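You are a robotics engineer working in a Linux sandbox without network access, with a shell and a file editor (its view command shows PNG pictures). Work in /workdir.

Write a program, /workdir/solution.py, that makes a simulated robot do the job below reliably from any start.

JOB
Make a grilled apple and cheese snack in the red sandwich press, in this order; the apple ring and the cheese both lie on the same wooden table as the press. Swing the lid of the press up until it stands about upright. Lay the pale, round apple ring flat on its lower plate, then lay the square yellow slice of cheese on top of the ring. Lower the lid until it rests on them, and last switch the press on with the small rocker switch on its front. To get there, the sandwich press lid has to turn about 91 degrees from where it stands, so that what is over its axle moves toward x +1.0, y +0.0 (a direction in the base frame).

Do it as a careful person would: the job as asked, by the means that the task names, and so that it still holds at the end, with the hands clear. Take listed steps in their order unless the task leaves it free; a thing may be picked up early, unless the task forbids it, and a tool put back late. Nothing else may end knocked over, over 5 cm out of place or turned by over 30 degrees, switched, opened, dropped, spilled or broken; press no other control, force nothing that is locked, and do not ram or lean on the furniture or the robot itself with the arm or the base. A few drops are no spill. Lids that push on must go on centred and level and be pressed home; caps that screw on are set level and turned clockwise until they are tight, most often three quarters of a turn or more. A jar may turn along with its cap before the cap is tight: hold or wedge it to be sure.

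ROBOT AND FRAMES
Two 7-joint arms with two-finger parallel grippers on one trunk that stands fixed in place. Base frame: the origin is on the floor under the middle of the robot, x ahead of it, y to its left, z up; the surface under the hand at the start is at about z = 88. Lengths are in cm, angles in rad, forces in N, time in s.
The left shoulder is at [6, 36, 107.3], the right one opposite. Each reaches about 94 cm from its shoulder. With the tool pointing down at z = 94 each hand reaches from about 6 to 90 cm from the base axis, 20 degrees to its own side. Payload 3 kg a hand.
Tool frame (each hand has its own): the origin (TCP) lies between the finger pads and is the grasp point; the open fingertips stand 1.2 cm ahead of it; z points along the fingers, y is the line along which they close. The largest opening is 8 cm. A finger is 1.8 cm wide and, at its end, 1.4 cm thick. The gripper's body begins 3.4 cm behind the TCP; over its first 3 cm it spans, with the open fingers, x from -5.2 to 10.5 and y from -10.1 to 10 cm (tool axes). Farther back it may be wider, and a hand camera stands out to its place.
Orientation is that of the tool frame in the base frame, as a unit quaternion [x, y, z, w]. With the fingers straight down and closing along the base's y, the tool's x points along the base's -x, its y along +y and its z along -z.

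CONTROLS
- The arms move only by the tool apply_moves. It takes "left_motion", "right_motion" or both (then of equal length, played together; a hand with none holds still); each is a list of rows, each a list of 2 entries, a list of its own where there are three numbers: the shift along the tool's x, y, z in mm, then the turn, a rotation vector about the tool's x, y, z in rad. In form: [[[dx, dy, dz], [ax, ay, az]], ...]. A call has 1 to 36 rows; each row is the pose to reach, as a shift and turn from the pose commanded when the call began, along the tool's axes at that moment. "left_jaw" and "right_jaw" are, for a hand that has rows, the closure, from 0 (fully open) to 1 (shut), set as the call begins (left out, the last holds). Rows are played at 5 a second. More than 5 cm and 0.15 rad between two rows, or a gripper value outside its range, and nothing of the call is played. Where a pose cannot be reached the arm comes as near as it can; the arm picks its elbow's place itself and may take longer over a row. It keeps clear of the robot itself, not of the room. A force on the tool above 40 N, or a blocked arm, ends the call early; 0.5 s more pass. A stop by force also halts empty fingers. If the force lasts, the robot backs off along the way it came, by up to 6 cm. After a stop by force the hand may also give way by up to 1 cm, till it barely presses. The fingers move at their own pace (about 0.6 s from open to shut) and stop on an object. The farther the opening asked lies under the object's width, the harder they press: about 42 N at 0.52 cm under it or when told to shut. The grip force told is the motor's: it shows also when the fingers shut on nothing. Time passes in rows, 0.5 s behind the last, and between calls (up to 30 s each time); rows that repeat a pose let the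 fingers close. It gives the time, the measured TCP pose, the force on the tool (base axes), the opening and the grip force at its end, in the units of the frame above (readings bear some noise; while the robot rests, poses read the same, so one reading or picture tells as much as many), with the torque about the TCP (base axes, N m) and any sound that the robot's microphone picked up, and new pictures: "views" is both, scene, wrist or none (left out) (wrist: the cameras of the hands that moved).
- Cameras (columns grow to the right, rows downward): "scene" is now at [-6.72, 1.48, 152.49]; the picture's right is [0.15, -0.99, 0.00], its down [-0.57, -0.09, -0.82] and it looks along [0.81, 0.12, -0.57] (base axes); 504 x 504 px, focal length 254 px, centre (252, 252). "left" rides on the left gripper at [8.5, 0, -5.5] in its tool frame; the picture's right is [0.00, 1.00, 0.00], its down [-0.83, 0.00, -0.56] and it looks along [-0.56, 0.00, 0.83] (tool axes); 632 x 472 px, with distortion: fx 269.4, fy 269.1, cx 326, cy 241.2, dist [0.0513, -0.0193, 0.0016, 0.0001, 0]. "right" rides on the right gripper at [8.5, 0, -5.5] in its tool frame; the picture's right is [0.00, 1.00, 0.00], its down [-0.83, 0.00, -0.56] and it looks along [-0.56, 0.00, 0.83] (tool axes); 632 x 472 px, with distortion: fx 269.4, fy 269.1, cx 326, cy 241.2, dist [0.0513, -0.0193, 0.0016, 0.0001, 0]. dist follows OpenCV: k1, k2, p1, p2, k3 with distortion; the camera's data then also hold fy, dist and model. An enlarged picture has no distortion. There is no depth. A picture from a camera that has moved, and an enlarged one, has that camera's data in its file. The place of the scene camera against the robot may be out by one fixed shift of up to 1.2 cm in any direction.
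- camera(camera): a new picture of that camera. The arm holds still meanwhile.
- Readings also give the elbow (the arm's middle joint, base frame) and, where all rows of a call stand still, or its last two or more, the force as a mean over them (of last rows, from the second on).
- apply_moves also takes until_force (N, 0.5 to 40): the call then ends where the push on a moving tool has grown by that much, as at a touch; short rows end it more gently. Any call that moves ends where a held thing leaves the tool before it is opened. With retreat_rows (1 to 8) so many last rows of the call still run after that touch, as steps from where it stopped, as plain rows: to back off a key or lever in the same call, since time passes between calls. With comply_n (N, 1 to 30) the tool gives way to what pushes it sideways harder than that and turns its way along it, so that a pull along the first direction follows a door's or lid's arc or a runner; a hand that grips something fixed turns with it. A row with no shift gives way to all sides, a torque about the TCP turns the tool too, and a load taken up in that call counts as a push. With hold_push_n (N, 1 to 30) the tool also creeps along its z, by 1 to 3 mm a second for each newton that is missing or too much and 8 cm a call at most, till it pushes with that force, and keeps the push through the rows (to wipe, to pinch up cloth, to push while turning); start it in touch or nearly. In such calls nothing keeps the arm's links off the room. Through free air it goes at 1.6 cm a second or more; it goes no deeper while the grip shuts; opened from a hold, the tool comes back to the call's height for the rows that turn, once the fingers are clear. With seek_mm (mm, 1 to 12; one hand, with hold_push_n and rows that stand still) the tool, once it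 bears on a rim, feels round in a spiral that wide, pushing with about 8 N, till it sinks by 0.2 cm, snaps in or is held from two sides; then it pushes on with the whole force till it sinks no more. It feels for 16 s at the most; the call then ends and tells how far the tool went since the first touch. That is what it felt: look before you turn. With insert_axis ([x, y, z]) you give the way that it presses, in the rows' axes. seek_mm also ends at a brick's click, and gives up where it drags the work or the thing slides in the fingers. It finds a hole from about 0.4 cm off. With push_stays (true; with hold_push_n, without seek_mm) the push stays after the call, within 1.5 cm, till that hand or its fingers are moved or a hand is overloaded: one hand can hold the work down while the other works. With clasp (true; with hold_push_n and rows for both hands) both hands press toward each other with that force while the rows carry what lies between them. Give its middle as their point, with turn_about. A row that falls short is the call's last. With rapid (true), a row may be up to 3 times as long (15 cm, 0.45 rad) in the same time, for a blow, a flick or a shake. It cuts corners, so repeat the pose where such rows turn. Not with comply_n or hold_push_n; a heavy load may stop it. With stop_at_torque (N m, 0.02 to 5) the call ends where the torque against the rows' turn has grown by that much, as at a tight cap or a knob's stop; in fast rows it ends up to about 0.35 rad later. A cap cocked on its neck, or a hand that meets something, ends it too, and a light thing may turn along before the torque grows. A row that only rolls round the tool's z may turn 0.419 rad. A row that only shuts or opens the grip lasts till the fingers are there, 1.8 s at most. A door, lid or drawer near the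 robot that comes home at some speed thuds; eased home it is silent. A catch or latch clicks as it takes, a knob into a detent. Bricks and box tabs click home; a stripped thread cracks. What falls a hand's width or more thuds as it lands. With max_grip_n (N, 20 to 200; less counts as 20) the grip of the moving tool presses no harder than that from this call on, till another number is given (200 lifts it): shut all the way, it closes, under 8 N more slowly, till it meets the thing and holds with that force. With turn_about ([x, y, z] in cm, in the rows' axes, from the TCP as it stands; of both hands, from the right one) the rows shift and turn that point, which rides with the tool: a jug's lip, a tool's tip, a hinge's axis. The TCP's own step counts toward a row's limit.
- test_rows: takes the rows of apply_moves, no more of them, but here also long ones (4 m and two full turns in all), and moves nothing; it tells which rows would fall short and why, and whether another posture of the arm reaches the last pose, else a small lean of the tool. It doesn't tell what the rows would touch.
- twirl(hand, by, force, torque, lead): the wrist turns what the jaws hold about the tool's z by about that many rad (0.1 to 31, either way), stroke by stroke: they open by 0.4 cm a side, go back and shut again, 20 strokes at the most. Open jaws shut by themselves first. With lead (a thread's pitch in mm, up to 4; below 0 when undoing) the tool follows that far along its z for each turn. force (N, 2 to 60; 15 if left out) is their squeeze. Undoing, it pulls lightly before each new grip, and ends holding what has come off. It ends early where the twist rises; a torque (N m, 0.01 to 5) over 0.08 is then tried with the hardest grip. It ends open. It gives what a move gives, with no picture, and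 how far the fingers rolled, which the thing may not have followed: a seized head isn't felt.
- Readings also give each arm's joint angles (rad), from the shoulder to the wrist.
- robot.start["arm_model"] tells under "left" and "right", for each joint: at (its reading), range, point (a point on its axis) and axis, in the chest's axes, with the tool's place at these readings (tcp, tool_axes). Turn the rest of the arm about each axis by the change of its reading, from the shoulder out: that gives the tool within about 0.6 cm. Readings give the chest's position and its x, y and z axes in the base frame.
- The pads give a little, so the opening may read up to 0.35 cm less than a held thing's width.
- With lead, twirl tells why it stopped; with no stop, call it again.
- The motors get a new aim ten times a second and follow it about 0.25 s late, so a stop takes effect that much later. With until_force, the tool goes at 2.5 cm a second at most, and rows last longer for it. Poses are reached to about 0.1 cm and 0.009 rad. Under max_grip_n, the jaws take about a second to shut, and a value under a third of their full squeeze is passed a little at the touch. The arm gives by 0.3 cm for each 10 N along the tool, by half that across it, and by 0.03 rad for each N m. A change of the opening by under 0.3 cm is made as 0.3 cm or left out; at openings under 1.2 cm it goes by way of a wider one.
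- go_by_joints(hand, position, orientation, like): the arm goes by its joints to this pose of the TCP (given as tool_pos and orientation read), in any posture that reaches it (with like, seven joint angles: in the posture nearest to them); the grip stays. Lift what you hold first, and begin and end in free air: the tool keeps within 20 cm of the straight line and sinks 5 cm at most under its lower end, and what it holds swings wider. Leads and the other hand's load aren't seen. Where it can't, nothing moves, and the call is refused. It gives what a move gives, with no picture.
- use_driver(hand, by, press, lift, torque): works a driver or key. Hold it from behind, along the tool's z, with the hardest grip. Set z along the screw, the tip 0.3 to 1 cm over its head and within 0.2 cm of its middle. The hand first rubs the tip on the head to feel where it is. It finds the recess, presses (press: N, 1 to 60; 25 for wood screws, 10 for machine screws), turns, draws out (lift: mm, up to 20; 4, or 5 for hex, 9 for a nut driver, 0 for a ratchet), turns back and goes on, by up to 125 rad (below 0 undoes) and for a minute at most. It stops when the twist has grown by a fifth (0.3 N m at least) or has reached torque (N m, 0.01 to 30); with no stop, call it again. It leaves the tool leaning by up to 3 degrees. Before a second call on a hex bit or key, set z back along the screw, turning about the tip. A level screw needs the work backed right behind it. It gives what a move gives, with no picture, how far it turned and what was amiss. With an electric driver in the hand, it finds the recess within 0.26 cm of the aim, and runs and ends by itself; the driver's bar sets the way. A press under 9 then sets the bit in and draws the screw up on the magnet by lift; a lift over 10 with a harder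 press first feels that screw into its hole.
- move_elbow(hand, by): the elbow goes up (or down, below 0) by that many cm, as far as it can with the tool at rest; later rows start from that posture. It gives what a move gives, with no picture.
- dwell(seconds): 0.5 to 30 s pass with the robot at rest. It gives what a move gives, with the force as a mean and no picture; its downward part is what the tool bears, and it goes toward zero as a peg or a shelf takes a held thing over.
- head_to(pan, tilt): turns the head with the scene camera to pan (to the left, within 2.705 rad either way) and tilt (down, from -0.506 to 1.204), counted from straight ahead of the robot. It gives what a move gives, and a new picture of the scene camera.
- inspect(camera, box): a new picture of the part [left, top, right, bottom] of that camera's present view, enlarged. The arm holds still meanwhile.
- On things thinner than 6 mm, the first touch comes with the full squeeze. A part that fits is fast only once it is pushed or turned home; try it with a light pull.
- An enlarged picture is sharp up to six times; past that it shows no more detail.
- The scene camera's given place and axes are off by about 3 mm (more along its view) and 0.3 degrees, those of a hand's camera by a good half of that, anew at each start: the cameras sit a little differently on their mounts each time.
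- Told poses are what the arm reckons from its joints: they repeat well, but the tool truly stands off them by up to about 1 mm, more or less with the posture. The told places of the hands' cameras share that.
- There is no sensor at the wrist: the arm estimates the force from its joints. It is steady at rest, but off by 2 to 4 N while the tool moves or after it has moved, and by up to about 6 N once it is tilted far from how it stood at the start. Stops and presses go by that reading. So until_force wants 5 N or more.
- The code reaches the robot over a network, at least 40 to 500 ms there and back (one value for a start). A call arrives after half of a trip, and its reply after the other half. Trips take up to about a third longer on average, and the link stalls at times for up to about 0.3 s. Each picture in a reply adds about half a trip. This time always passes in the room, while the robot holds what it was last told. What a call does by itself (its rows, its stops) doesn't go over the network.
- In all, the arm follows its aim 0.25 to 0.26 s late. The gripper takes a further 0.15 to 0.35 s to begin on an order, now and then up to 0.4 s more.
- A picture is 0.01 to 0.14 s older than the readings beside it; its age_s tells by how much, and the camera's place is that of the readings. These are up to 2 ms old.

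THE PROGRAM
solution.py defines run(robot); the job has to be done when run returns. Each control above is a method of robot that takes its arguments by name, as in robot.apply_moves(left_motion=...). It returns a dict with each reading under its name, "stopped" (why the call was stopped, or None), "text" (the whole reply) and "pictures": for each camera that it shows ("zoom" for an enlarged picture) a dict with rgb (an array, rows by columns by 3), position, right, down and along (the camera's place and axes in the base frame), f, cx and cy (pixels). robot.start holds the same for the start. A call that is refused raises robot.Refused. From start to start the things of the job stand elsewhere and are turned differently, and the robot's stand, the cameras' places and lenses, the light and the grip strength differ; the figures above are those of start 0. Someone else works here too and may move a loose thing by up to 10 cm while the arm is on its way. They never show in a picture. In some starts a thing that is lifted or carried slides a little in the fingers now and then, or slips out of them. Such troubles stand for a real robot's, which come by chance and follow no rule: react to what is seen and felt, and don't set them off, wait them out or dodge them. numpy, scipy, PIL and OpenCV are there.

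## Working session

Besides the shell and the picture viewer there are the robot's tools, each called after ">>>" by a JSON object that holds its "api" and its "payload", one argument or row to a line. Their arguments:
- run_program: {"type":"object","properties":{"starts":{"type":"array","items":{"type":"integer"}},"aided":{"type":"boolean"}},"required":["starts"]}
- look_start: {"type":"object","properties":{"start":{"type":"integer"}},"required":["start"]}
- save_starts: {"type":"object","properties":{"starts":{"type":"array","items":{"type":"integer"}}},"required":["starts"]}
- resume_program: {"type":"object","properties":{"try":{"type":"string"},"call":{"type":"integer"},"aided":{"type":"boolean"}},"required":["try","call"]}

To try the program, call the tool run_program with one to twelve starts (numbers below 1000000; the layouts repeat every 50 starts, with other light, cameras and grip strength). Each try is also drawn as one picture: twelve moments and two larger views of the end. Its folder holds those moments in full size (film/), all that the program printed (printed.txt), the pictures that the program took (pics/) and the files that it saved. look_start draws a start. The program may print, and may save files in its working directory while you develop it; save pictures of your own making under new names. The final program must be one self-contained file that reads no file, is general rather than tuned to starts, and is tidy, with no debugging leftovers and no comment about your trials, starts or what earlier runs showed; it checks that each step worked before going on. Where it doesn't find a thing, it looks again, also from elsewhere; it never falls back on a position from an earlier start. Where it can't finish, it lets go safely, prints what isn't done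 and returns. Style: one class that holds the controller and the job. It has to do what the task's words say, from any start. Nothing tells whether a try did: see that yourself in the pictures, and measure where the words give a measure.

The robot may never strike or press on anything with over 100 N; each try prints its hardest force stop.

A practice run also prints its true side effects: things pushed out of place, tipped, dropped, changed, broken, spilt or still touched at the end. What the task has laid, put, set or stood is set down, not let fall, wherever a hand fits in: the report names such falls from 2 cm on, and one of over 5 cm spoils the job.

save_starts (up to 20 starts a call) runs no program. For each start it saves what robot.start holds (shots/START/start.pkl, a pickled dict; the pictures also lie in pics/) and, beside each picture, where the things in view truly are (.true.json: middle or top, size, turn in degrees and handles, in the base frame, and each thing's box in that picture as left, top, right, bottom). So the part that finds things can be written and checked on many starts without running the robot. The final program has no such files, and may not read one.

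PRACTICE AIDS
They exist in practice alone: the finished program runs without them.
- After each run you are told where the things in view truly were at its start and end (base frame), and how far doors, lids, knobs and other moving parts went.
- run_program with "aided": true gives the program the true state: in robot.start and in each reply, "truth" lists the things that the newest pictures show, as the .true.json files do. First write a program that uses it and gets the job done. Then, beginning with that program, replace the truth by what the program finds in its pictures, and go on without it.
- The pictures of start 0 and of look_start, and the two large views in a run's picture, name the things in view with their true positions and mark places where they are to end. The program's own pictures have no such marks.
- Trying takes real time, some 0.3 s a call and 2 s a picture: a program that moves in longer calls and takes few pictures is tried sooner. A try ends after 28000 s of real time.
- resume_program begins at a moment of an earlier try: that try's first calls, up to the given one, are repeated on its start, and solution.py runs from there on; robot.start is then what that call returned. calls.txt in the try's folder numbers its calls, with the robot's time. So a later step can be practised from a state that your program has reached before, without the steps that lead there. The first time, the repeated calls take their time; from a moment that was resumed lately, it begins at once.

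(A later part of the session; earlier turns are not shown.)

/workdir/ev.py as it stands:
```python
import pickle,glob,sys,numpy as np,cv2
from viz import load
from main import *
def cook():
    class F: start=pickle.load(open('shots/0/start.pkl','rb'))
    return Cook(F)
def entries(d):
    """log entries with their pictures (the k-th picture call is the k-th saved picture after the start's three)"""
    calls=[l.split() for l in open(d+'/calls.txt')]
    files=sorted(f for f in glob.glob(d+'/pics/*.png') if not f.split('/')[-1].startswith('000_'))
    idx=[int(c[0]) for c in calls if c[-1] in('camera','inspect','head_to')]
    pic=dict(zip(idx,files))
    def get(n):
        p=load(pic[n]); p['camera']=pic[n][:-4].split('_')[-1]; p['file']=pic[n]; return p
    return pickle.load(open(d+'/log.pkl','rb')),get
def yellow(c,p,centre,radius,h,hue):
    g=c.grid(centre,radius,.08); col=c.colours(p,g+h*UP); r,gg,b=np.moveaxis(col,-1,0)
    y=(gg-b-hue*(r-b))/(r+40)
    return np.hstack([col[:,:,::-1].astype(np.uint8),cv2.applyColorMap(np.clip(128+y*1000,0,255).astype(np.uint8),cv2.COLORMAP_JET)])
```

>>> {"api": "run_program", "payload": {
  "starts": [123,124,106,107,112,110],
  "aided": true
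}}

```text
start 123: the program ran to its end; ended at 203 s after 95 calls; force stops 0; side effects: toastie is still touched; apple ring was dropped, not set down; apple ring was let fall 7 cm into its place; picture: runs/015_start123/film.png
truly, at the start (base frame, cm): sandwich press lid middle [65.3, -5.0, 97.3], turned to -0.0 degrees (shut 0.0, open 100.0); apple ring middle [32.2, -8.6, 88.3], turned -139.0 degrees; raclette cheese middle [47.9, -1.4, 88.4], turned 14.0 degrees; sandwich press switch middle [53.9, -16.0, 90.8], turned to -7.0 degrees (shut -7.0, open 7.0)
truly, at the end (base frame, cm): sandwich press lid middle [83.9, -5.0, 108.6], turned to 100.0 degrees (shut 0.0, open 100.0); apple ring middle [50.0, -6.4, 88.9], turned -39.0 degrees; second sandwich press plate top [65.9, -5.0, 93.8], turned -90.0 degrees; raclette cheese middle [47.9, -1.4, 88.4], turned 14.0 degrees; sandwich press switch middle [53.9, -16.0, 90.8], turned to -7.0 degrees (shut -7.0, open 7.0); sandwich press middle [67.6, -5.0, 91.4], turned -90.0 degrees; wafer plate middle [37.0, 13.0, 89.2], turned -90.0 degrees; white egg middle [39.0, -28.0, 94.2], turned -91.0 degrees; egg cup middle [39.0, -28.0, 90.2], turned -90.0 degrees; white egg middle [32.0, -28.0, 94.2], turned -91.0 degrees; egg cup middle [32.0, -28.0, 90.2], turned -90.0 degrees; top tin drawer middle [48.7, -30.0, 73.1], slid to 0.0 (shut 0.0, open 41.0); chilled dough ball middle [35.1, 36.9, 89.6], turned -91.0 degrees; chilled dough ball middle [40.6, 36.9, 89.6], turned -91.0 degrees; chilled dough ball middle [35.1, 42.7, 89.6], turned -91.0 degrees; wafer iron dial middle [54.8, 34.5, 92.2], turned to 0.0 degrees (shut 0.0, open 60.0)
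truly, parts that move: sandwich press lid turns from 0 (shut) to 100 (open) degrees: -0 at the start, -0 to 100 on the way, 100 at the end; sandwich press switch turns from -7 (shut) to 7 (open) degrees: -7 at the start, -7 to -7 on the way, -7 at the end; wafer iron dial turns from 0 (shut) to 60 (open) degrees: 0 at the start, 0 to 0 on the way, 0 at the end; nut mill crank turns from 0 (shut) to 360 (open) degrees: 0 at the start, 0 to 0 on the way, 0 at the end; top tin drawer slides from 0 (shut) to 410 (open) mm: 0 at the start, 0 to 0 on the way, 0 at the end; wafer iron lid turns from 0 (shut) to 100 (open) degrees: -0 at the start, -0 to -0 on the way, -0 at the end
FAILED lay_ring

start 124: the program ran to its end; ended at 228 s after 94 calls; force stops 0; side effects: cheese slice tipped; picture: runs/015_start124/film.png
truly, at the start (base frame, cm): sandwich press lid middle [65.3, -5.0, 97.3], turned to -0.0 degrees (shut 0.0, open 100.0); apple ring middle [29.9, -13.0, 88.3], turned 109.0 degrees; raclette cheese middle [31.8, -3.5, 88.4], turned -105.0 degrees; sandwich press switch middle [53.9, -16.0, 90.8], turned to -7.0 degrees (shut -7.0, open 7.0)
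truly, at the end (base frame, cm): sandwich press lid middle [83.9, -5.0, 108.6], turned to 100.0 degrees (shut 0.0, open 100.0); apple ring middle [65.5, -5.1, 94.1], turned 64.0 degrees; second sandwich press plate top [65.9, -5.0, 93.8], turned -90.0 degrees; raclette cheese middle [65.6, -5.1, 94.9], turned 1.0 degrees; sandwich press switch middle [53.9, -16.0, 90.8], turned to -7.0 degrees (shut -7.0, open 7.0); white egg middle [32.0, -28.0, 94.2], turned -91.0 degrees; white egg middle [39.0, -28.0, 94.2], turned -91.0 degrees; chilled dough ball middle [35.1, 36.9, 89.6], turned -91.0 degrees; nut mill crank middle [61.6, -47.0, 102.5], turned to 0.0 degrees (shut 0.0, open 360.0); chilled dough ball middle [40.6, 36.9, 89.6], turned -91.0 degrees; chilled dough ball middle [35.1, 42.7, 89.6], turned -91.0 degrees; egg cup middle [32.0, -28.0, 90.2], turned -90.0 degrees; chilled dough ball middle [40.6, 42.7, 89.6], turned -91.0 degrees; baking bowl middle [40.0, -47.0, 91.0], turned 144.0 degrees; egg cup middle [39.0, -28.0, 90.2], turned -90.0 degrees; chilled dough ball middle [35.1, 48.5, 89.6], turned -91.0 degrees
truly, parts that move: sandwich press lid turns from 0 (shut) to 100 (open) degrees: -0 at the start, -0 to 100 on the way, 100 at the end; sandwich press switch turns from -7 (shut) to 7 (open) degrees: -7 at the start, -7 to -7 on the way, -7 at the end; wafer iron dial turns from 0 (shut) to 60 (open) degrees: 0 at the start, 0 to 0 on the way, 0 at the end; nut mill crank turns from 0 (shut) to 360 (open) degrees: 0 at the start, 0 to 0 on the way, 0 at the end; top tin drawer slides from 0 (shut) to 410 (open) mm: 0 at the start, 0 to 0 on the way, 0 at the end; wafer iron lid turns from 0 (shut) to 100 (open) degrees: -0 at the start, -0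 to -0 on the way, -0 at the end

start 106: the program ran to its end; ended at 199 s after 97 calls; force stops 0; side effects: none; picture: runs/015_start106/film.png
truly, at the start (base frame, cm): sandwich press lid middle [70.3, 5.0, 97.3], turned to -0.0 degrees (shut 0.0, open 100.0); apple ring middle [35.6, -9.3, 88.3], turned 167.0 degrees; raclette cheese middle [54.0, -4.2, 88.4], turned 108.0 degrees; sandwich press switch middle [58.9, -6.0, 90.8], turned to -7.0 degrees (shut -7.0, open 7.0)
truly, at the end (base frame, cm): sandwich press lid middle [88.9, 5.0, 108.6], turned to 100.0 degrees (shut 0.0, open 100.0); apple ring middle [70.9, 4.6, 94.1], turned -175.0 degrees; second sandwich press plate top [70.9, 5.0, 93.8], turned -90.0 degrees; raclette cheese middle [70.8, 4.5, 94.9], turned 92.0 degrees; sandwich press switch middle [58.9, -6.0, 90.8], turned to -7.0 degrees (shut -7.0, open 7.0); white egg middle [37.0, -18.0, 94.2], turned -91.0 degrees; baking bowl middle [45.0, -37.0, 91.0], turned 144.0 degrees; white egg middle [44.0, -18.0, 94.2], turned -91.0 degrees; chilled dough ball middle [40.1, 46.9, 89.6], turned -91.0 degrees; nut mill crank middle [66.6, -37.0, 102.5], turned to 0.0 degrees (shut 0.0, open 360.0); chilled dough ball middle [45.6, 46.9, 89.6], turned -91.0 degrees; wafer plate middle [42.0, 23.0, 89.2], turned -90.0 degrees; egg cup middle [37.0, -18.0, 90.2], turned -90.0 degrees; chilled dough ball middle [40.1, 52.7, 89.6], turned -91.0 degrees
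truly, parts that move: sandwich press lid turns from 0 (shut) to 100 (open) degrees: -0 at the start, -0 to 100 on the way, 100 at the end; sandwich press switch turns from -7 (shut) to 7 (open) degrees: -7 at the start, -7 to -6.8 on the way, -7 at the end; nut mill crank turns from 0 (shut) to 360 (open) degrees: 0 at the start, 0 to 0 on the way, 0 at the end; wafer iron dial turns from 0 (shut) to 60 (open) degrees: 0 at the start, 0 to 0 on the way, 0 at the end; top tin drawer slides from 0 (shut) to 410 (open) mm: 0 at the start, 0 to 0 on the way, 0 at the end; wafer iron lid turns from 0 (shut) to 100 (open) degrees: -0 at the start, -0 to -0 on the way, -0 at the end; middle tin drawer slides from 0 (shut) to 410 (open) mm: 0 at the start, 0 to 0 on the way, 0 at the end

start 107: the program ran to its end; ended at 184 s after 94 calls; force stops 0; side effects: none; picture: runs/015_start107/film.png
truly, at the start (base frame, cm): sandwich press lid middle [65.3, -5.0, 97.3], turned to -0.0 degrees (shut 0.0, open 100.0); apple ring middle [29.2, -18.7, 88.3], turned 20.0 degrees; raclette cheese middle [44.9, -7.3, 88.4], turned -144.0 degrees; sandwich press switch middle [53.9, -16.0, 90.8], turned to -7.0 degrees (shut -7.0, open 7.0)
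truly, at the end (base frame, cm): sandwich press lid middle [83.9, -5.0, 108.6], turned to 100.0 degrees (shut 0.0, open 100.0); apple ring middle [65.7, -4.8, 94.1], turned 21.0 degrees; second sandwich press plate top [65.9, -5.0, 93.8], turned -90.0 degrees; raclette cheese middle [65.6, -4.6, 94.9], turned -90.0 degrees; sandwich press switch middle [53.9, -16.0, 90.8], turned to -7.0 degrees (shut -7.0, open 7.0); white egg middle [32.0, -28.0, 94.2], turned -91.0 degrees; white egg middle [39.0, -28.0, 94.2], turned -91.0 degrees; chilled dough ball middle [35.1, 36.9, 89.6], turned -91.0 degrees; nut mill crank middle [61.6, -47.0, 102.5], turned to 0.0 degrees (shut 0.0, open 360.0); chilled dough ball middle [40.6, 36.9, 89.6], turned -91.0 degrees; chilled dough ball middle [35.1, 42.7, 89.6], turned -91.0 degrees; egg cup middle [32.0, -28.0, 90.2], turned -90.0 degrees; baking bowl middle [40.0, -47.0, 91.0], turned 144.0 degrees; egg cup middle [39.0, -28.0, 90.2], turned -90.0 degrees; chilled dough ball middle [40.6, 42.7, 89.6], turned -91.0 degrees; chilled dough ball middle [35.1, 48.5, 89.6], turned -91.0 degrees
truly, parts that move: sandwich press lid turns from 0 (shut) to 100 (open) degrees: -0 at the start, -0 to 100 on the way, 100 at the end; sandwich press switch turns from -7 (shut) to 7 (open) degrees: -7 at the start, -7 to -7 on the way, -7 at the end; wafer iron dial turns from 0 (shut) to 60 (open) degrees: 0 at the start, 0 to 0 on the way, 0 at the end; nut mill crank turns from 0 (shut) to 360 (open) degrees: 0 at the start, 0 to 0 on the way, 0 at the end; top tin drawer slides from 0 (shut) to 410 (open) mm: 0 at the start, 0 to 0 on the way, 0 at the end; wafer iron lid turns from 0 (shut) to 100 (open) degrees: -0 at the start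, -0 to -0 on the way, -0 at the end

start 112: the program ran to its end; ended at 232 s after 96 calls; force stops 0; side effects: cheese slice tipped; picture: runs/015_start112/film.png
truly, at the start (base frame, cm): sandwich press lid middle [70.3, 5.0, 97.3], turned to -0.0 degrees (shut 0.0, open 100.0); apple ring middle [34.6, -8.5, 88.3], turned 44.0 degrees; raclette cheese middle [51.4, -1.4, 88.4], turned -65.0 degrees; sandwich press switch middle [58.9, -6.0, 90.8], turned to -7.0 degrees (shut -7.0, open 7.0)
truly, at the end (base frame, cm): sandwich press lid middle [88.9, 5.0, 108.6], turned to 100.0 degrees (shut 0.0, open 100.0); apple ring middle [70.4, 4.9, 94.1], turned 29.0 degrees; second sandwich press plate top [70.9, 5.0, 93.8], turned -90.0 degrees; raclette cheese middle [70.3, 4.8, 94.9], turned -90.0 degrees; sandwich press switch middle [58.9, -6.0, 90.8], turned to -7.0 degrees (shut -7.0, open 7.0); white egg middle [37.0, -18.0, 94.2], turned -91.0 degrees; baking bowl middle [45.0, -37.0, 91.0], turned 144.0 degrees; white egg middle [44.0, -18.0, 94.2], turned -91.0 degrees; chilled dough ball middle [40.1, 46.9, 89.6], turned -91.0 degrees; nut mill crank middle [66.6, -37.0, 102.5], turned to 0.0 degrees (shut 0.0, open 360.0); chilled dough ball middle [45.6, 46.9, 89.6], turned -91.0 degrees; wafer plate middle [42.0, 23.0, 89.2], turned -90.0 degrees; chilled dough ball middle [40.1, 52.7, 89.6], turned -91.0 degrees; egg cup middle [37.0, -18.0, 90.2], turned -90.0 degrees
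truly, parts that move: sandwich press lid turns from 0 (shut) to 100 (open) degrees: -0 at the start, -0 to 100 on the way, 100 at the end; sandwich press switch turns from -7 (shut) to 7 (open) degrees: -7 at the start, -7 to -7 on the way, -7 at the end; nut mill crank turns from 0 (shut) to 360 (open) degrees: 0 at the start, 0 to 0 on the way, 0 at the end; wafer iron dial turns from 0 (shut) to 60 (open) degrees: 0 at the start, 0 to 0 on the way, 0 at the end; top tin drawer slides from 0 (shut) to 410 (open) mm: 0 at the start, 0 to 0 on the way, 0 at the end; wafer iron lid turns from 0 (shut) to 100 (open) degrees: -0 at the start, -0 to -0 on the way, -0 at the end; middle tin drawer slides from 0 (shut) to 410 (open) mm: 0 at the start, 0 to 0 on the way, 0 at the end

start 110: the program ran to its end; ended at 219 s after 103 calls; force stops 0; side effects: none; picture: runs/015_start110/film.png
truly, at the start (base frame, cm): sandwich press lid middle [65.3, 0.0, 97.3], turned to -0.0 degrees (shut 0.0, open 100.0); apple ring middle [29.2, -1.6, 88.3], turned -106.0 degrees; raclette cheese middle [47.9, -6.3, 88.4], turned -168.0 degrees; sandwich press switch middle [53.9, -11.0, 90.8], turned to -7.0 degrees (shut -7.0, open 7.0); nut mill crank middle [61.6, -42.0, 102.5], turned to 0.0 degrees (shut 0.0, open 360.0)
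truly, at the end (base frame, cm): sandwich press lid middle [83.9, 0.0, 108.6], turned to 100.0 degrees (shut 0.0, open 100.0); apple ring middle [66.1, -0.8, 94.1], turned -112.0 degrees; second sandwich press plate top [65.9, 0.0, 93.8], turned -90.0 degrees; raclette cheese middle [66.2, -0.9, 94.9], turned 177.0 degrees; sandwich press switch middle [53.9, -11.0, 90.8], turned to -7.0 degrees (shut -7.0, open 7.0); white egg middle [32.0, -23.0, 94.2], turned -91.0 degrees; white egg middle [39.0, -23.0, 94.2], turned -91.0 degrees; nut mill crank middle [61.6, -42.0, 102.5], turned to 0.0 degrees (shut 0.0, open 360.0); baking bowl middle [40.0, -42.0, 91.0], turned 144.0 degrees; chilled dough ball middle [35.1, 41.9, 89.6], turned -91.0 degrees; chilled dough ball middle [40.6, 41.9, 89.6], turned -91.0 degrees; chilled dough ball middle [35.1, 47.7, 89.6], turned -91.0 degrees; egg cup middle [32.0, -23.0, 90.2], turned -90.0 degrees; chilled dough ball middle [40.6, 47.7, 89.6], turned -91.0 degrees; egg cup middle [39.0, -23.0, 90.2], turned -90.0 degrees; wafer iron dial middle [54.8, 39.5, 92.2], turned to 0.0 degrees (shut 0.0, open 60.0)
truly, parts that move: sandwich press lid turns from 0 (shut) to 100 (open) degrees: -0 at the start, -0 to 100 on the way, 100 at the end; sandwich press switch turns from -7 (shut) to 7 (open) degrees: -7 at the start, -7 to -7 on the way, -7 at the end; nut mill crank turns from 0 (shut) to 360 (open) degrees: 0 at the start, 0 to 0 on the way, 0 at the end; wafer iron dial turns from 0 (shut) to 60 (open) degrees: 0 at the start, 0 to 0 on the way, 0 at the end; top tin drawer slides from 0 (shut) to 410 (open) mm: 0 at the start, 0 to 0 on the way, 0 at the end
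```

```bash
cd /workdir && for s in 123; do echo == $s; cat runs/015_start$s/printed.txt; sed -n '/DROPPED/,$p' runs/015_start$s/log.txt | grep -v fit_press| sed -E 's/q=\[[^]]*\]//' | cut -c1-170 | head -40; done; for s in 124 106 107 112 110; do echo == $s;  sed -n '/DROPPED/,$p' runs/015_start$s/log.txt | grep -E "DROP|fit_piece|trace|STOP|grasp|w=[0-7]\.[0-8]" | sed -E 's/q=\[[^]]*\]//' | cut -c1-150; done
```

```text
== 123
FAILED lay_ring
DROPPED apple ring 24.3
#34 t=69 r n=7 [55.22, -6.09, 106.31] F[-0.7, -1.0, -1.4] w=7.99 g=0.2   
   > trace apple ring right share 0.28 NONE at [66.04, -4.91, 93.8] err [16.04, 1.39, 5.2] tyaw -38.0 (0.1s)
#36 t=73 r n=15 [34.03, -36.0, 130.06] F[-0.4, -0.8, -0.5] w=7.99 g=0.1   
   > spot apple ring left r42 NONE true [50.0, -6.3, 88.9] (0.1s)
   > spot apple ring right r42 NONE true [50.0, -6.3, 88.9] (0.1s)
   > spot apple ring scene r42 NONE true [50.0, -6.3, 88.9] (0.0s)
#40 t=79 r n=18 [47.87, 5.19, 111.96] F[-0.3, -0.9, 2.0] w=7.99 g=0.0   
#41 t=80 r n=3 [47.6, 5.19, 112.04] F[0.9, -1.7, 1.1] w=7.99 g=0.0   
#43 t=83 r n=7 [47.71, -14.7, 112.1] F[1.6, -0.9, 0.9] w=7.99 g=0.0   
#45 t=86 r n=13 [33.92, -35.94, 129.97] F[0.1, -0.5, 0.3] w=7.99 g=0.1   
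   > fit_piece apple ring share [1.0, 1.0] [50.21, -6.54, 88.81] normal [0.04, -0.16, 0.99] true [50.0, -6.3, 88.9] (4.3s)
   > choose_grasp [-50.0, 0.0] room -0.51 n=1762 (0.0s)
#46 t=96 r n=22 [50.34, -6.66, 100.43] F[-0.8, -1.7, 0.4] w=7.99 g=0.1   
   > trace apple ring right share 1.00 [50.05, -6.55, 88.51] moved [-0.15, -0.05] yaw -69 err [0.06, -0.29, -0.09] tyaw -38.0 (0.1s)
   > choose_grasp [-50.0, 0.0] room -0.51 n=1741 (0.0s)
#48 t=98 r n=1 [50.07, -6.61, 100.59] F[0.5, -1.5, -1.8] w=7.99 g=0.1   
#49 t=101 r n=12 [50.08, -6.57, 94.0] F[-0.5, -1.5, 1.8] w=7.99 g=0.1  STOP stopped in row 9 (right hand): the force on the tool changed by as much as was asked; the comm
#50 t=106 r n=21 [34.02, -35.96, 130.05] F[0.5, -0.9, 1.9] w=7.99 g=0.0   
#54 t=112 r n=18 [47.47, 5.07, 111.76] F[-1.5, -0.4, 0.4] w=7.99 g=0.0   
#55 t=113 r n=3 [47.58, 5.24, 111.97] F[-1.6, -1.9, -0.5] w=7.99 g=0.0   
#57 t=115 r n=7 [47.54, -14.72, 112.07] F[0.1, -1.6, -0.3] w=7.99 g=0.0   
#59 t=119 r n=13 [33.98, -35.97, 129.89] F[0.2, 0.1, -1.4] w=7.99 g=0.0   
   > fit_piece apple ring share [1.0, 1.0] [50.23, -6.54, 88.79] normal [0.02, -0.15, 0.99] true [50.0, -6.3, 88.9] (4.7s)
   > choose_grasp [0.0, 0.0] room -0.41 n=1779 (0.0s)
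#60 t=128 r n=17 [50.18, -6.59, 100.51] F[-0.6, -1.2, 1.6] w=7.99 g=0.0   
   > trace apple ring right share 1.00 [50.22, -6.44, 88.49] moved [0.0, 0.05] yaw 83 err [0.23, -0.19, -0.11] tyaw -38.0 (0.1s)
   > choose_grasp [0.0, 0.0] room -0.41 n=1782 (0.0s)
#62 t=129 r n=1 [50.21, -6.49, 100.51] F[0.3, -1.5, 1.7] w=7.99 g=0.0   
#63 t=134 r n=11 [50.27, -6.49, 92.57] F[-0.4, -1.8, 1.5] w=7.99 g=0.0   
   > trace apple ring right share 1.00 [50.27, -6.49, 88.49] moved [0.05, -0.05] yaw 83 err [0.28, -0.24, -0.11] tyaw -38.0 (0.1s)
#65 t=136 r n=10 [50.29, -6.51, 90.16] F[-2.4, -0.9, 1.6] w=7.99 g=0.0  STOP stopped in row 9 (right hand): the force on the tool changed by as much as was asked; the com
#66 t=140 r n=17 [33.93, -35.8, 129.99] F[-0.8, -0.9, 0.7] w=7.99 g=0.1   
   > spot apple ring left r42 NONE true [50.0, -6.3, 88.9] (0.1s)
   > spot apple ring right r42 NONE true [50.0, -6.3, 88.9] (0.1s)
   > spot apple ring scene r42 NONE true [50.0, -6.3, 88.9] (0.0s)
#70 t=146 r n=17 [47.65, 4.99, 111.65] F[0.7, -0.5, 2.4] w=7.99 g=0.1   
#71 t=147 r n=3 [47.55, 5.23, 112.03] F[-1.5, -0.7, 0.9] w=7.99 g=0.0   
#73 t=150 r n=8 [47.53, -14.81, 111.9] F[-1.2, -0.1, 0.6] w=7.99 g=0.0   
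#75 t=153 r n=13 [33.87, -36.0, 129.88] F[-0.9, -1.2, -0.5] w=7.99 g=0.0   
== 124
DROPPED apple ring 25.5
   > trace apple ring right share 0.35 NONE at [65.23, -5.2, 93.8] err [16.43, 1.9, 5.8] tyaw 64.0 (0.1s)
   > fit_piece apple ring share [1.0, 1.0] [48.41, -6.99, 88.16] normal [-0.01, -0.01, 1.0] true [48.8, -7.1, 88.3] (5.0s)
   > choose_grasp [0.0, 0.0] room 1.50 n=1586 (0.0s)
   > trace apple ring right share 1.00 [48.46, -7.04, 87.86] moved [0.05, -0.05] yaw -161 err [-0.34, 0.06, -0.14] tyaw 64.0 (0.1s)
   > choose_grasp [0.0, 0.0] room 1.50 n=1593 (0.0s)
   > trace apple ring right share 1.00 [48.46, -7.09, 87.86] moved [0.0, -0.05] yaw -161 err [-0.34, 0.01, -0.14] tyaw 64.0 (0.1s)
#52 t=126 r n=7 [48.5, -7.04, 89.34] F[-0.7, -1.1, -0.8] w=5.68 g=17.5   
#53 t=130 r n=16 [65.23, -5.22, 97.36] F[-0.5, -1.7, -0.2] w=5.68 g=17.5   
#54 t=132 r n=7 [65.23, -5.23, 97.37] F[-0.7, -1.6, 0.0] w=5.68 g=17.7   
#55 t=135 r n=8 [65.22, -5.06, 95.39] F[-0.8, -2.8, 0.1] w=5.68 g=18.2   
   > trace apple ring right share 1.00 [65.13, -5.02, 93.8] moved [-0.05, 0.15] yaw 0 err [-0.37, 0.08, 0.0] tyaw 64.0 (0.1s)
   > choose_grasp [74.74, 0.0] room 1.50 n=457 (0.0s)
   > trace cheese right share 1.00 [31.44, -3.71, 88.0] moved [-0.05, 0.25] yaw 75 err [-0.36, -0.21, 0.05] tyaw -105.0 (0.4s)
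   > choose_grasp [74.74, 0.0] room 1.50 n=473 (0.0s)
   > trace cheese right share 1.00 [31.54, -3.81, 88.0] moved [0.1, -0.1] yaw 75 err [-0.26, -0.31, 0.05] tyaw -105.0 (0.4s)
#69 t=168 r n=7 [31.5, -3.8, 89.36] F[0.0, -1.1, -0.1] w=6.47 g=18.1   
#70 t=173 r n=19 [54.42, -4.63, 97.68] F[-0.1, -1.5, -0.1] w=6.47 g=18.6   
DROPPED cheese 24.3
   > trace cheese right share 0.67 NONE at [65.13, -5.02, 94.4] err [10.43, -0.52, -1.95] tyaw -143.0 (0.4s)
   > choose_grasp [-19.65, 0.0] room 1.08 n=1354 (0.1s)
   > trace cheese right share 1.00 [47.03, -6.36, 88.0] moved [-0.2, 0.55] yaw 70 err [-7.67, -1.86, -8.35] tyaw -143.0 (0.3s)
   > choose_grasp [-19.65, 0.0] room 1.39 n=1396 (0.1s)
   > trace cheese right share 0.97 [46.98, -6.36, 88.0] moved [-0.05, 0.0] yaw 69 err [-7.72, -1.86, -8.35] tyaw -143.0 (0.3s)
#84 t=207 r n=7 [46.95, -6.4, 89.33] F[0.3, -0.5, 1.0] w=6.47 g=17.7   
#85 t=212 r n=17 [65.15, -5.07, 97.75] F[-1.6, -1.0, -0.4] w=6.47 g=17.8   
#86 t=214 r n=7 [65.14, -5.07, 97.76] F[-1.7, -1.1, -0.2] w=6.47 g=17.5   
#87 t=216 r n=7 [65.11, -5.16, 95.79] F[-0.4, -1.2, -0.7] w=6.47 g=17.4   
   > trace cheese right share 1.00 [65.13, -5.07, 94.4] moved [0.0, -0.05] yaw 1 err [-0.47, 0.03, -0.05] tyaw 1.0 (0.4s)
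== 106
DROPPED apple ring 26.5
   > trace apple ring left share 0.33 NONE at [70.9, 4.77, 93.8] err [13.1, 5.27, 2.6] tyaw -173.0 (0.1s)
   > fit_piece apple ring share [1.0, 1.0] [57.79, -0.68, 91.44] normal [-0.73, 0.01, 0.69] true [57.8, -0.5, 91.5] (4.3s)
   > choose_grasp [0.0, 0.0] room 0.82 n=1827 (0.0s)
   > trace apple ring left share 1.00 [58.05, -0.58, 91.23] moved [0.05, 0.1] yaw 81 err [0.04, -0.08, -0.06] tyaw -173.0 (0.1s)
   > choose_grasp [0.0, 0.0] room 0.82 n=2227 (0.0s)
   > trace apple ring left share 1.00 [58.05, -0.58, 91.23] moved [0.0, 0.0] yaw 81 err [0.04, -0.08, -0.06] tyaw -173.0 (0.1s)
#54 t=113 l n=7 [57.86, -0.63, 91.76] F[-1.9, -1.0, 0.1] w=6.0 g=20.3   
#55 t=116 l n=14 [70.58, 4.68, 100.07] F[-1.6, 0.6, 0.9] w=6.0 g=20.2   
#56 t=118 l n=7 [70.57, 4.68, 100.08] F[-1.6, 0.6, 1.0] w=6.0 g=20.7   
#57 t=121 l n=15 [70.56, 4.7, 96.53] F[-0.3, 2.2, 0.2] w=5.98 g=20.0  STOP stopped in row 11 (left hand): the force on the tool changed by as much as 
#58 t=123 l n=10 [70.62, 4.66, 96.18] F[-1.6, 1.1, 0.5] w=5.98 g=20.5  STOP stopped in row 6 (left hand): the force on the tool changed by as much as 
   > trace apple ring left share 1.00 [70.84, 4.43, 93.8] moved [0.05, -0.3] yaw -0 err [-0.06, -0.17, 0.0] tyaw -175.0 (0.1s)
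   > choose_grasp [19.29, 0.0] room 0.42 n=2004 (0.1s)
   > trace cheese left share 1.00 [53.99, -4.4, 88.0] moved [-0.75, -0.4] yaw 17 err [-0.01, -0.2, 0.05] tyaw 109.0 (0.4s)
   > choose_grasp [17.29, 0.0] room 0.30 n=1928 (0.1s)
   > trace cheese left share 1.00 [53.99, -4.35, 88.0] moved [0.0, 0.05] yaw 18 err [-0.01, -0.15, 0.05] tyaw 109.0 (0.4s)
#72 t=151 l n=7 [54.04, -4.36, 89.36] F[-0.8, -1.8, 0.5] w=6.46 g=20.8   
#73 t=153 l n=9 [57.05, -2.77, 97.78] F[-2.6, 1.1, -0.3] w=6.46 g=20.7   
DROPPED cheese 27.3
   > trace cheese left share 0.68 NONE at [70.84, 4.43, 94.4] err [15.44, 7.73, 6.45] tyaw 77.0 (0.4s)
   > choose_grasp [-14.04, 1.0] room 1.46 n=1316 (0.1s)
   > trace cheese left share 1.00 [55.29, -3.45, 88.0] moved [0.15, -0.2] yaw 76 err [-0.11, -0.15, 0.05] tyaw 77.0 (0.4s)
   > choose_grasp [-14.04, 1.8] room 1.50 n=1420 (0.1s)
   > trace cheese left share 1.00 [55.39, -3.45, 88.0] moved [0.1, 0.0] yaw 77 err [-0.01, -0.15, 0.05] tyaw 77.0 (0.4s)
#87 t=181 l n=7 [53.56, -2.97, 89.32] F[-1.2, -1.3, 1.6] w=6.49 g=20.3   
#88 t=185 l n=16 [68.98, 4.4, 97.82] F[-0.3, 0.2, 0.9] w=6.49 g=20.6   
#89 t=187 l n=7 [68.97, 4.39, 97.83] F[-0.4, 0.4, 0.9] w=6.49 g=20.2   
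#90 t=189 l n=8 [68.87, 4.48, 95.86] F[-0.3, 0.0, 1.1] w=6.49 g=20.7   
   > trace cheese left share 1.00 [70.69, 4.33, 94.4] moved [-0.15, -0.1] yaw 1 err [-0.11, -0.17, -0.05] tyaw 92.0 (0.4s)
== 107
DROPPED apple ring 27.5
   > trace apple ring right share 0.28 NONE at [65.52, -4.84, 93.8] err [14.32, 5.86, 5.8] tyaw 20.0 (0.1s)
   > fit_piece apple ring share [0.97, 1.0] [50.86, -10.56, 88.56] normal [0.04, -0.0, 1.0] true [51.2, -10.7, 88.3] (4.3s)
   > choose_grasp [0.0, 0.0] room 0.25 n=1585 (0.0s)
   > trace apple ring right share 1.00 [50.85, -10.61, 88.26] moved [0.0, -0.05] yaw -41 err [-0.34, 0.09, 0.26] tyaw 20.0 (0.1s)
   > choose_grasp [0.0, 0.0] room 0.25 n=1586 (0.0s)
   > trace apple ring right share 1.00 [50.95, -10.66, 88.26] moved [0.1, -0.05] yaw -41 err [-0.24, 0.04, 0.26] tyaw 20.0 (0.1s)
#52 t=103 r n=7 [51.02, -10.66, 89.35] F[0.2, -0.3, -1.2] w=5.61 g=18.0   
#53 t=106 r n=14 [65.65, -4.85, 97.21] F[0.0, -0.2, -0.8] w=5.61 g=18.0   
#54 t=108 r n=7 [65.65, -4.86, 97.21] F[0.0, -0.2, -0.8] w=5.61 g=18.1   
#55 t=110 r n=8 [65.52, -4.93, 95.17] F[0.7, 0.7, -1.3] w=5.61 g=17.6   
   > trace apple ring right share 1.00 [65.6, -4.65, 93.8] moved [0.1, 0.2] yaw 1 err [-0.1, 0.15, 0.0] tyaw 21.0 (0.1s)
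   > choose_grasp [-45.43, 0.0] room 1.31 n=1030 (0.0s)
   > trace cheese right share 1.00 [44.87, -7.18, 88.0] moved [-0.3, 0.45] yaw 37 err [-0.03, 0.12, 0.05] tyaw -143.0 (0.4s)
   > choose_grasp [-46.43, 0.0] room 1.44 n=1054 (0.0s)
   > trace cheese right share 1.00 [44.97, -7.28, 88.0] moved [0.1, -0.1] yaw 38 err [0.07, 0.02, 0.05] tyaw -143.0 (0.4s)
#69 t=138 r n=7 [45.0, -7.25, 89.36] F[0.3, 0.9, -1.3] w=6.67 g=18.9   
#70 t=141 r n=11 [52.81, -6.28, 97.79] F[-1.1, 0.2, -1.5] w=6.67 g=18.6   
DROPPED cheese 26.3
   > trace cheese right share 0.72 NONE at [65.6, -4.65, 94.4] err [14.6, 0.85, 6.45] tyaw -90.0 (0.4s)
   > choose_grasp [-0.0, 0.0] room 0.25 n=1772 (0.1s)
   > trace cheese right share 1.00 [50.8, -5.29, 88.0] moved [-0.55, 0.55] yaw 90 err [-0.2, 0.21, 0.05] tyaw -90.0 (0.4s)
   > choose_grasp [-0.0, 1.0] room 0.84 n=1727 (0.1s)
   > trace cheese right share 1.00 [50.95, -5.34, 88.0] moved [0.15, -0.05] yaw 90 err [-0.05, 0.16, 0.05] tyaw -90.0 (0.4s)
#84 t=167 r n=7 [49.95, -5.4, 89.31] F[-0.7, -0.9, -0.2] w=6.47 g=18.9   
#85 t=171 r n=15 [64.54, -4.73, 97.79] F[-1.1, -0.1, -0.6] w=6.47 g=18.9   
#86 t=173 r n=7 [64.53, -4.72, 97.8] F[-1.0, -0.1, -0.6] w=6.47 g=17.9   
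#87 t=175 r n=8 [64.61, -4.65, 95.75] F[-0.4, -0.1, -1.3] w=6.47 g=18.7   
   > trace cheese right share 1.00 [65.5, -4.4, 94.4] moved [-0.1, 0.25] yaw 0 err [-0.1, 0.2, -0.05] tyaw -90.0 (0.4s)
== 112
DROPPED apple ring on
   > trace apple ring left share 0.53 NONE at [70.75, 4.99, 93.8] err [18.15, 5.39, 4.9] tyaw 63.0 (0.1s)
   > fit_piece apple ring share [1.0, 1.0] [52.6, -0.47, 89.45] normal [-0.03, -0.01, 1.0] true [52.6, -0.4, 89.2] (4.5s)
   > choose_grasp [30.0, 0.0] room 0.50 n=1102 (0.0s)
   > trace apple ring left share 1.00 [52.66, -0.42, 89.15] moved [0.05, 0.05] yaw -110 err [0.05, -0.02, 0.25] tyaw 63.0 (0.1s)
   > choose_grasp [30.0, 0.0] room 0.50 n=1124 (0.0s)
   > trace apple ring left share 1.00 [52.76, -0.32, 89.15] moved [0.1, 0.1] yaw -110 err [0.15, 0.08, 0.25] tyaw 63.0 (0.1s)
#54 t=130 l n=7 [52.73, -0.3, 90.26] F[0.2, 0.6, 0.4] w=5.77 g=18.0   
#55 t=134 l n=16 [70.73, 4.97, 97.28] F[0.7, 0.0, 0.3] w=5.77 g=17.8   
#56 t=136 l n=7 [70.74, 4.99, 97.25] F[0.2, 0.3, 0.3] w=5.77 g=18.0   
#57 t=138 l n=8 [70.74, 5.01, 95.19] F[0.5, -0.2, 2.9] w=5.74 g=17.7   
   > trace apple ring left share 1.00 [70.68, 4.84, 93.8] moved [-0.05, -0.1] yaw -0 err [0.28, -0.06, 0.0] tyaw 29.0 (0.1s)
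   > choose_grasp [25.35, 0.0] room 1.46 n=880 (0.0s)
   > trace cheese left share 1.00 [51.62, -1.33, 88.0] moved [0.35, 0.6] yaw 24 err [0.22, 0.07, 0.05] tyaw -65.0 (0.4s)
   > choose_grasp [24.35, 0.0] room 1.05 n=940 (0.0s)
   > trace cheese left share 1.00 [51.77, -1.33, 88.0] moved [0.15, 0.0] yaw 25 err [0.37, 0.07, 0.05] tyaw -65.0 (0.4s)
#71 t=173 l n=7 [51.73, -1.24, 89.32] F[0.7, 1.4, 0.6] w=6.48 g=18.0   
#72 t=176 l n=12 [60.87, 1.72, 97.88] F[-0.1, 1.0, 0.3] w=6.48 g=17.3   
DROPPED cheese 23.3
   > trace cheese left share 0.63 NONE at [70.68, 4.84, 94.4] err [16.48, 4.54, 6.45] tyaw -86.0 (0.4s)
   > choose_grasp [4.09, 0.0] room 1.20 n=1245 (0.1s)
   > trace cheese left share 1.00 [54.44, 0.24, 88.0] moved [0.35, 0.4] yaw 3 err [0.24, -0.06, 0.05] tyaw -86.0 (0.4s)
   > choose_grasp [3.09, 0.0] room 1.24 n=1323 (0.1s)
   > trace cheese left share 1.00 [54.59, 0.29, 88.0] moved [0.15, 0.05] yaw 4 err [0.39, -0.01, 0.05] tyaw -86.0 (0.4s)
#86 t=210 l n=7 [54.58, 0.27, 89.37] F[0.1, 1.4, 0.7] w=6.48 g=17.4   
#87 t=214 l n=16 [70.65, 4.87, 97.86] F[-0.1, 0.7, -0.1] w=6.48 g=17.4   
#88 t=216 l n=7 [70.64, 4.87, 97.85] F[-0.2, 0.7, -0.1] w=6.48 g=16.7   
#89 t=219 l n=8 [70.63, 4.83, 95.78] F[0.1, 0.6, 1.0] w=6.48 g=17.1   
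   > trace cheese left share 1.00 [70.43, 4.64, 94.4] moved [-0.25, -0.2] yaw -1 err [0.13, -0.16, -0.05] tyaw -90.0 (0.4s)
== 110
DROPPED apple ring 23.5
   > trace apple ring right share 0.28 NONE at [66.15, -0.54, 93.8] err [15.05, -1.54, 5.8] tyaw -102.0 (0.1s)
   > fit_piece apple ring share [1.0, 1.0] [50.81, 0.88, 88.6] normal [-0.04, 0.01, 1.0] true [51.1, 1.0, 88.3] (4.4s)
   > choose_grasp [20.0, 0.0] room 0.25 n=2007 (0.0s)
   > trace apple ring right share 1.00 [50.93, 0.83, 88.31] moved [0.1, -0.05] yaw 6 err [-0.19, -0.17, 0.3] tyaw -102.0 (0.1s)
   > choose_grasp [10.0, 0.0] room -0.04 n=1982 (0.0s)
   > trace apple ring right share 1.00 [50.98, 0.93, 88.31] moved [0.05, 0.1] yaw 6 err [-0.14, -0.07, 0.3] tyaw -102.0 (0.1s)
#54 t=114 r n=7 [50.97, 0.83, 89.34] F[0.3, 0.8, 0.6] w=5.58 g=16.8   
#55 t=117 r n=14 [65.98, -0.67, 97.18] F[1.1, 0.7, 0.5] w=5.58 g=16.7   
#56 t=119 r n=7 [65.97, -0.66, 97.19] F[1.1, 0.6, 0.5] w=5.58 g=16.8   
#57 t=122 r n=8 [65.95, -0.65, 95.17] F[2.5, 0.3, 1.4] w=5.58 g=16.6   
   > trace apple ring right share 1.00 [66.11, -0.79, 93.8] moved [0.1, -0.2] yaw 0 err [0.01, -0.09, 0.0] tyaw -113.0 (0.1s)
   > choose_grasp [10.3, 0.0] room 1.43 n=993 (0.1s)
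   > trace cheese right share 1.00 [47.8, -6.46, 88.0] moved [0.1, 0.2] yaw 11 err [-0.1, -0.06, 0.05] tyaw -168.0 (0.4s)
   > choose_grasp [11.3, 0.0] room 1.36 n=1021 (0.1s)
   > trace cheese right share 1.00 [48.0, -6.46, 88.0] moved [0.2, 0.0] yaw 11 err [0.1, -0.06, 0.05] tyaw -168.0 (0.4s)
#71 t=149 r n=7 [47.98, -6.47, 89.37] F[0.3, -0.6, 0.4] w=6.45 g=18.9   
#72 t=152 r n=15 [61.66, -2.19, 97.71] F[-0.2, 0.8, -1.0] w=6.45 g=19.0   
DROPPED cheese 18
   > trace cheese right share 0.48 NONE at [66.11, -0.79, 94.4] err [4.71, 1.51, 0.15] tyaw -174.0 (0.4s)
   > fit_piece cheese share [1.0, 0.83] [61.18, -2.49, 95.09] normal [-0.08, -0.03, 1.0] true [61.4, -2.3, 94.7] (4.4s)
   > choose_grasp [5.25, 1.0] room 0.78 n=135 (0.0s)
   > trace cheese right share 0.98 [61.22, -2.38, 94.64] moved [0.0, 0.1] yaw -173 err [-0.22, -0.09, 0.39] tyaw -174.0 (0.4s)
   > choose_grasp [14.24, 0.0] room 1.12 n=135 (0.0s)
   > trace cheese right share 0.98 [61.32, -2.38, 94.64] moved [0.1, 0.0] yaw -173 err [-0.12, -0.09, 0.39] tyaw -174.0 (0.4s)
#94 t=204 r n=7 [61.27, -2.35, 95.81] F[0.5, 0.8, 0.0] w=6.63 g=17.2   
#95 t=206 r n=7 [66.07, -0.75, 98.01] F[0.2, 0.8, -0.5] w=6.06 g=0.0  STOP stopped in row 7 (right hand): the held thing left the tool; the commanded 
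#96 t=208 r n=7 [66.07, -0.76, 98.01] F[0.3, 0.6, -0.5] w=0.0 g=5.3   
   > trace cheese right share 1.00 [66.16, -0.94, 94.4] moved [0.05, -0.15] yaw -4 err [-0.04, -0.04, -0.05] tyaw 177.0 (0.4s)
```

```bash
cd /workdir && grep -h "choose_grasp" runs/01[13]_*/log.txt | sed -E 's/.*room ([-0-9.]+).*/\1/' | sort -n | head -12 | tr '\n' ' '; echo; grep -h "> trace" runs/01[1345]_*/log.txt | grep -v NONE | sed -E 's/.*trace (apple|cheese).*share ([0-9.]+).*/\2 \1/' | sort -n | head -12 | tr '\n' ';'; echo;  grep -h "> trace" runs/01[1345]_*/log.txt | grep NONE | sed -E 's/.*trace (apple|cheese).*share ([0-9.]+).*/\2 \1/' | sort -n | tail -12 | tr '\n' ';'; echo; cat t10.py t12.py
```

```text
0.28 0.39 0.63 0.69 0.83 0.87 1.09 1.11 1.17 1.20 1.21 1.37 
0.72 apple;0.72 cheese;0.73 apple;0.73 cheese;0.75 apple;0.75 cheese;0.77 cheese;0.77 cheese;0.78 apple;0.78 apple;0.83 apple;0.83 apple;
0.40 cheese;0.42 cheese;0.48 cheese;0.53 apple;0.57 apple;0.62 cheese;0.63 cheese;0.67 cheese;0.68 apple;0.68 cheese;0.70 cheese;0.72 cheese;
import pickle,numpy as np,time,sys
from main import *
from t7 import truth
class Fake:
    Refused=KeyError
    def __init__(s,i): s.start=pickle.load(open(f'shots/{i}/start.pkl','rb'))
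    def camera(s,camera): return s.start
    def head_to(s,**k): print('head')
if __name__=='__main__':
  for i in range(35):
    c=Cook(Fake(i)); T=truth(i); t=time.time(); c.find_press(); pv=T['sandwich press lid']['pivot']
    pics=[c.look(k) for k in('left','right','scene')]
    for p in pics: c.learn_wood(p)
    s=f"{i:2d} {(c.press-[pv[0],pv[1],0,0]).round(2)} q{np.round(c.quality,2)[:2]} {time.time()-t:.1f}s"
    for n,m in(('apple ring',)*2,('cheese','raclette cheese')):
        s+=' | '
        for p in pics:
            o=c.spot(p,n,c.on_press([-30,-4,TABLE]),42)
            s+=' --   ' if o is None else ' %.1f/%.2f'%(np.linalg.norm((o[0]-T[m]['centre'])[:2]),c.least)
    print(s)
from ev import *
import time
c=cook(); 
for d in sorted(sum([glob.glob(a) for a in sys.argv[1:]],[])):
    log,get=entries(d); s=d[9:]
    for e in log:
        if e[0]=='trace':
            p=get(e[1]); t=np.array(e[5]['centre']); t0=time.time()
            o=c.trace(p,e[2],e[3],e[4])
            s+=f" | {c.share:.2f} {c.lift:.2f} "+(f"{(o[0]-t)[0]:+.1f}{(o[0]-t)[1]:+.1f}" if o else f"NONE{np.linalg.norm((t-e[3])[:2]):.0f}")
    print(s,'%.1fs'%(time.time()-t0))
```

```bash
cd /workdir && grep  "> trace" runs/01[1345]_*/log.txt | awk '{for(i=1;i<=NF;i++) if($i=="share") s=$(i+1); if (s>0.55 && s<0.92) print}' | sed -E 's/runs\///; s/\/log.txt: +> trace//' | cut -c1-170
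```

```text
011_start52 apple ring right share 0.88 [70.9, -4.79, 95.91] moved [0.2, 0.1] yaw 0 err [0.3, 0.11, 0.01] tyaw -161.0 (0.0s)
011_start53 apple ring right share 0.68 NONE at [65.93, -4.92, 95.78] err [0.03, -0.02, -0.02] tyaw 104.0 (0.0s)
011_start53 cheese right share 0.90 [34.23, -13.73, 88.0] moved [-0.2, -0.15] yaw 32 err [-0.17, -0.13, 0.05] tyaw -58.0 (0.1s)
011_start53 cheese right share 0.77 [65.84, -4.53, 96.49] moved [-0.15, 0.3] yaw 3 err [-0.36, 0.27, 0.04] tyaw -90.0 (0.1s)
011_start55 apple ring left share 0.73 [60.72, -0.34, 95.88] moved [0.0, -0.25] yaw -0 err [-0.18, -0.34, -0.02] tyaw 23.0 (0.0s)
011_start55 cheese left share 0.72 [39.11, -6.16, 88.0] moved [-0.15, 0.25] yaw 92 err [-0.29, 0.24, 0.05] tyaw 92.0 (0.1s)
011_start55 cheese left share 0.75 [60.73, -0.17, 96.39] moved [-0.2, -0.35] yaw 1 err [-0.47, -0.47, 0.04] tyaw 90.0 (0.1s)
011_start57 apple ring right share 0.83 [65.89, -4.95, 95.94] moved [-0.05, -0.1] yaw -0 err [0.19, -0.05, 0.04] tyaw 40.0 (0.0s)
011_start58 apple ring left share 0.88 [66.19, 10.14, 95.79] moved [0.05, 0.0] yaw -0 err [-0.01, 0.04, -0.01] tyaw 180.0 (0.0s)
011_start60 apple ring left share 0.75 [29.26, -1.54, 88.0] moved [-0.15, -0.1] yaw 90 err [0.06, 0.06, 0.0] tyaw -106.0 (0.0s)
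011_start60 apple ring left share 0.72 [66.02, 0.04, 95.65] moved [-0.15, -0.1] yaw -0 err [0.02, -0.16, -0.05] tyaw -115.0 (0.0s)
011_start60 cheese left share 0.73 [47.89, -5.93, 88.0] moved [-0.25, 0.2] yaw 11 err [-0.01, 0.37, 0.05] tyaw -168.0 (0.1s)
011_start60 cheese left share 0.77 [65.86, 0.53, 96.5] moved [-0.3, 0.3] yaw 3 err [-0.24, 0.33, -0.05] tyaw 180.0 (0.1s)
011_start62 apple ring left share 0.83 [70.41, 4.83, 95.84] moved [0.0, -0.3] yaw -0 err [-0.09, -0.27, 0.04] tyaw 74.0 (0.0s)
011_start63 apple ring left share 0.78 [60.41, 0.02, 95.79] moved [-0.45, -0.3] yaw 0 err [0.01, -0.28, -0.01] tyaw -112.0 (0.0s)
011_start63 cheese right share 0.90 [36.33, 5.2, 88.0] moved [-0.1, -0.2] yaw 70 err [-0.07, -0.1, 0.05] tyaw -111.0 (0.1s)
011_start63 cheese right share 0.70 NONE at [60.5, -0.16, 96.47] err [-0.1, -0.06, 0.22] tyaw -179.0 (0.1s)
011_start64 apple ring left share 0.78 [66.28, 0.17, 95.89] moved [0.1, -0.1] yaw 0 err [-0.02, -0.13, -0.01] tyaw -4.0 (0.0s)
011_start64 cheese left share 0.83 [66.23, 0.3, 96.38] moved [-0.05, 0.1] yaw -0 err [-0.07, -0.0, 0.03] tyaw -180.0 (0.1s)
013_start74 cheese right share 0.62 NONE at [31.77, -3.4, 88.0] err [-6.93, -2.0, 0.05] tyaw -105.0 (0.3s)
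014_start112 apple ring left share 0.57 NONE at [53.15, -0.33, 88.0] err [0.65, -0.13, -0.9] tyaw 78.0 (0.1s)
015_start106 cheese left share 0.68 NONE at [70.84, 4.43, 94.4] err [15.44, 7.73, 6.45] tyaw 77.0 (0.4s)
015_start107 cheese right share 0.72 NONE at [65.6, -4.65, 94.4] err [14.6, 0.85, 6.45] tyaw -90.0 (0.4s)
015_start112 cheese left share 0.63 NONE at [70.68, 4.84, 94.4] err [16.48, 4.54, 6.45] tyaw -86.0 (0.4s)
015_start124 cheese right share 0.67 NONE at [65.13, -5.02, 94.4] err [10.43, -0.52, -1.95] tyaw -143.0 (0.4s)
```

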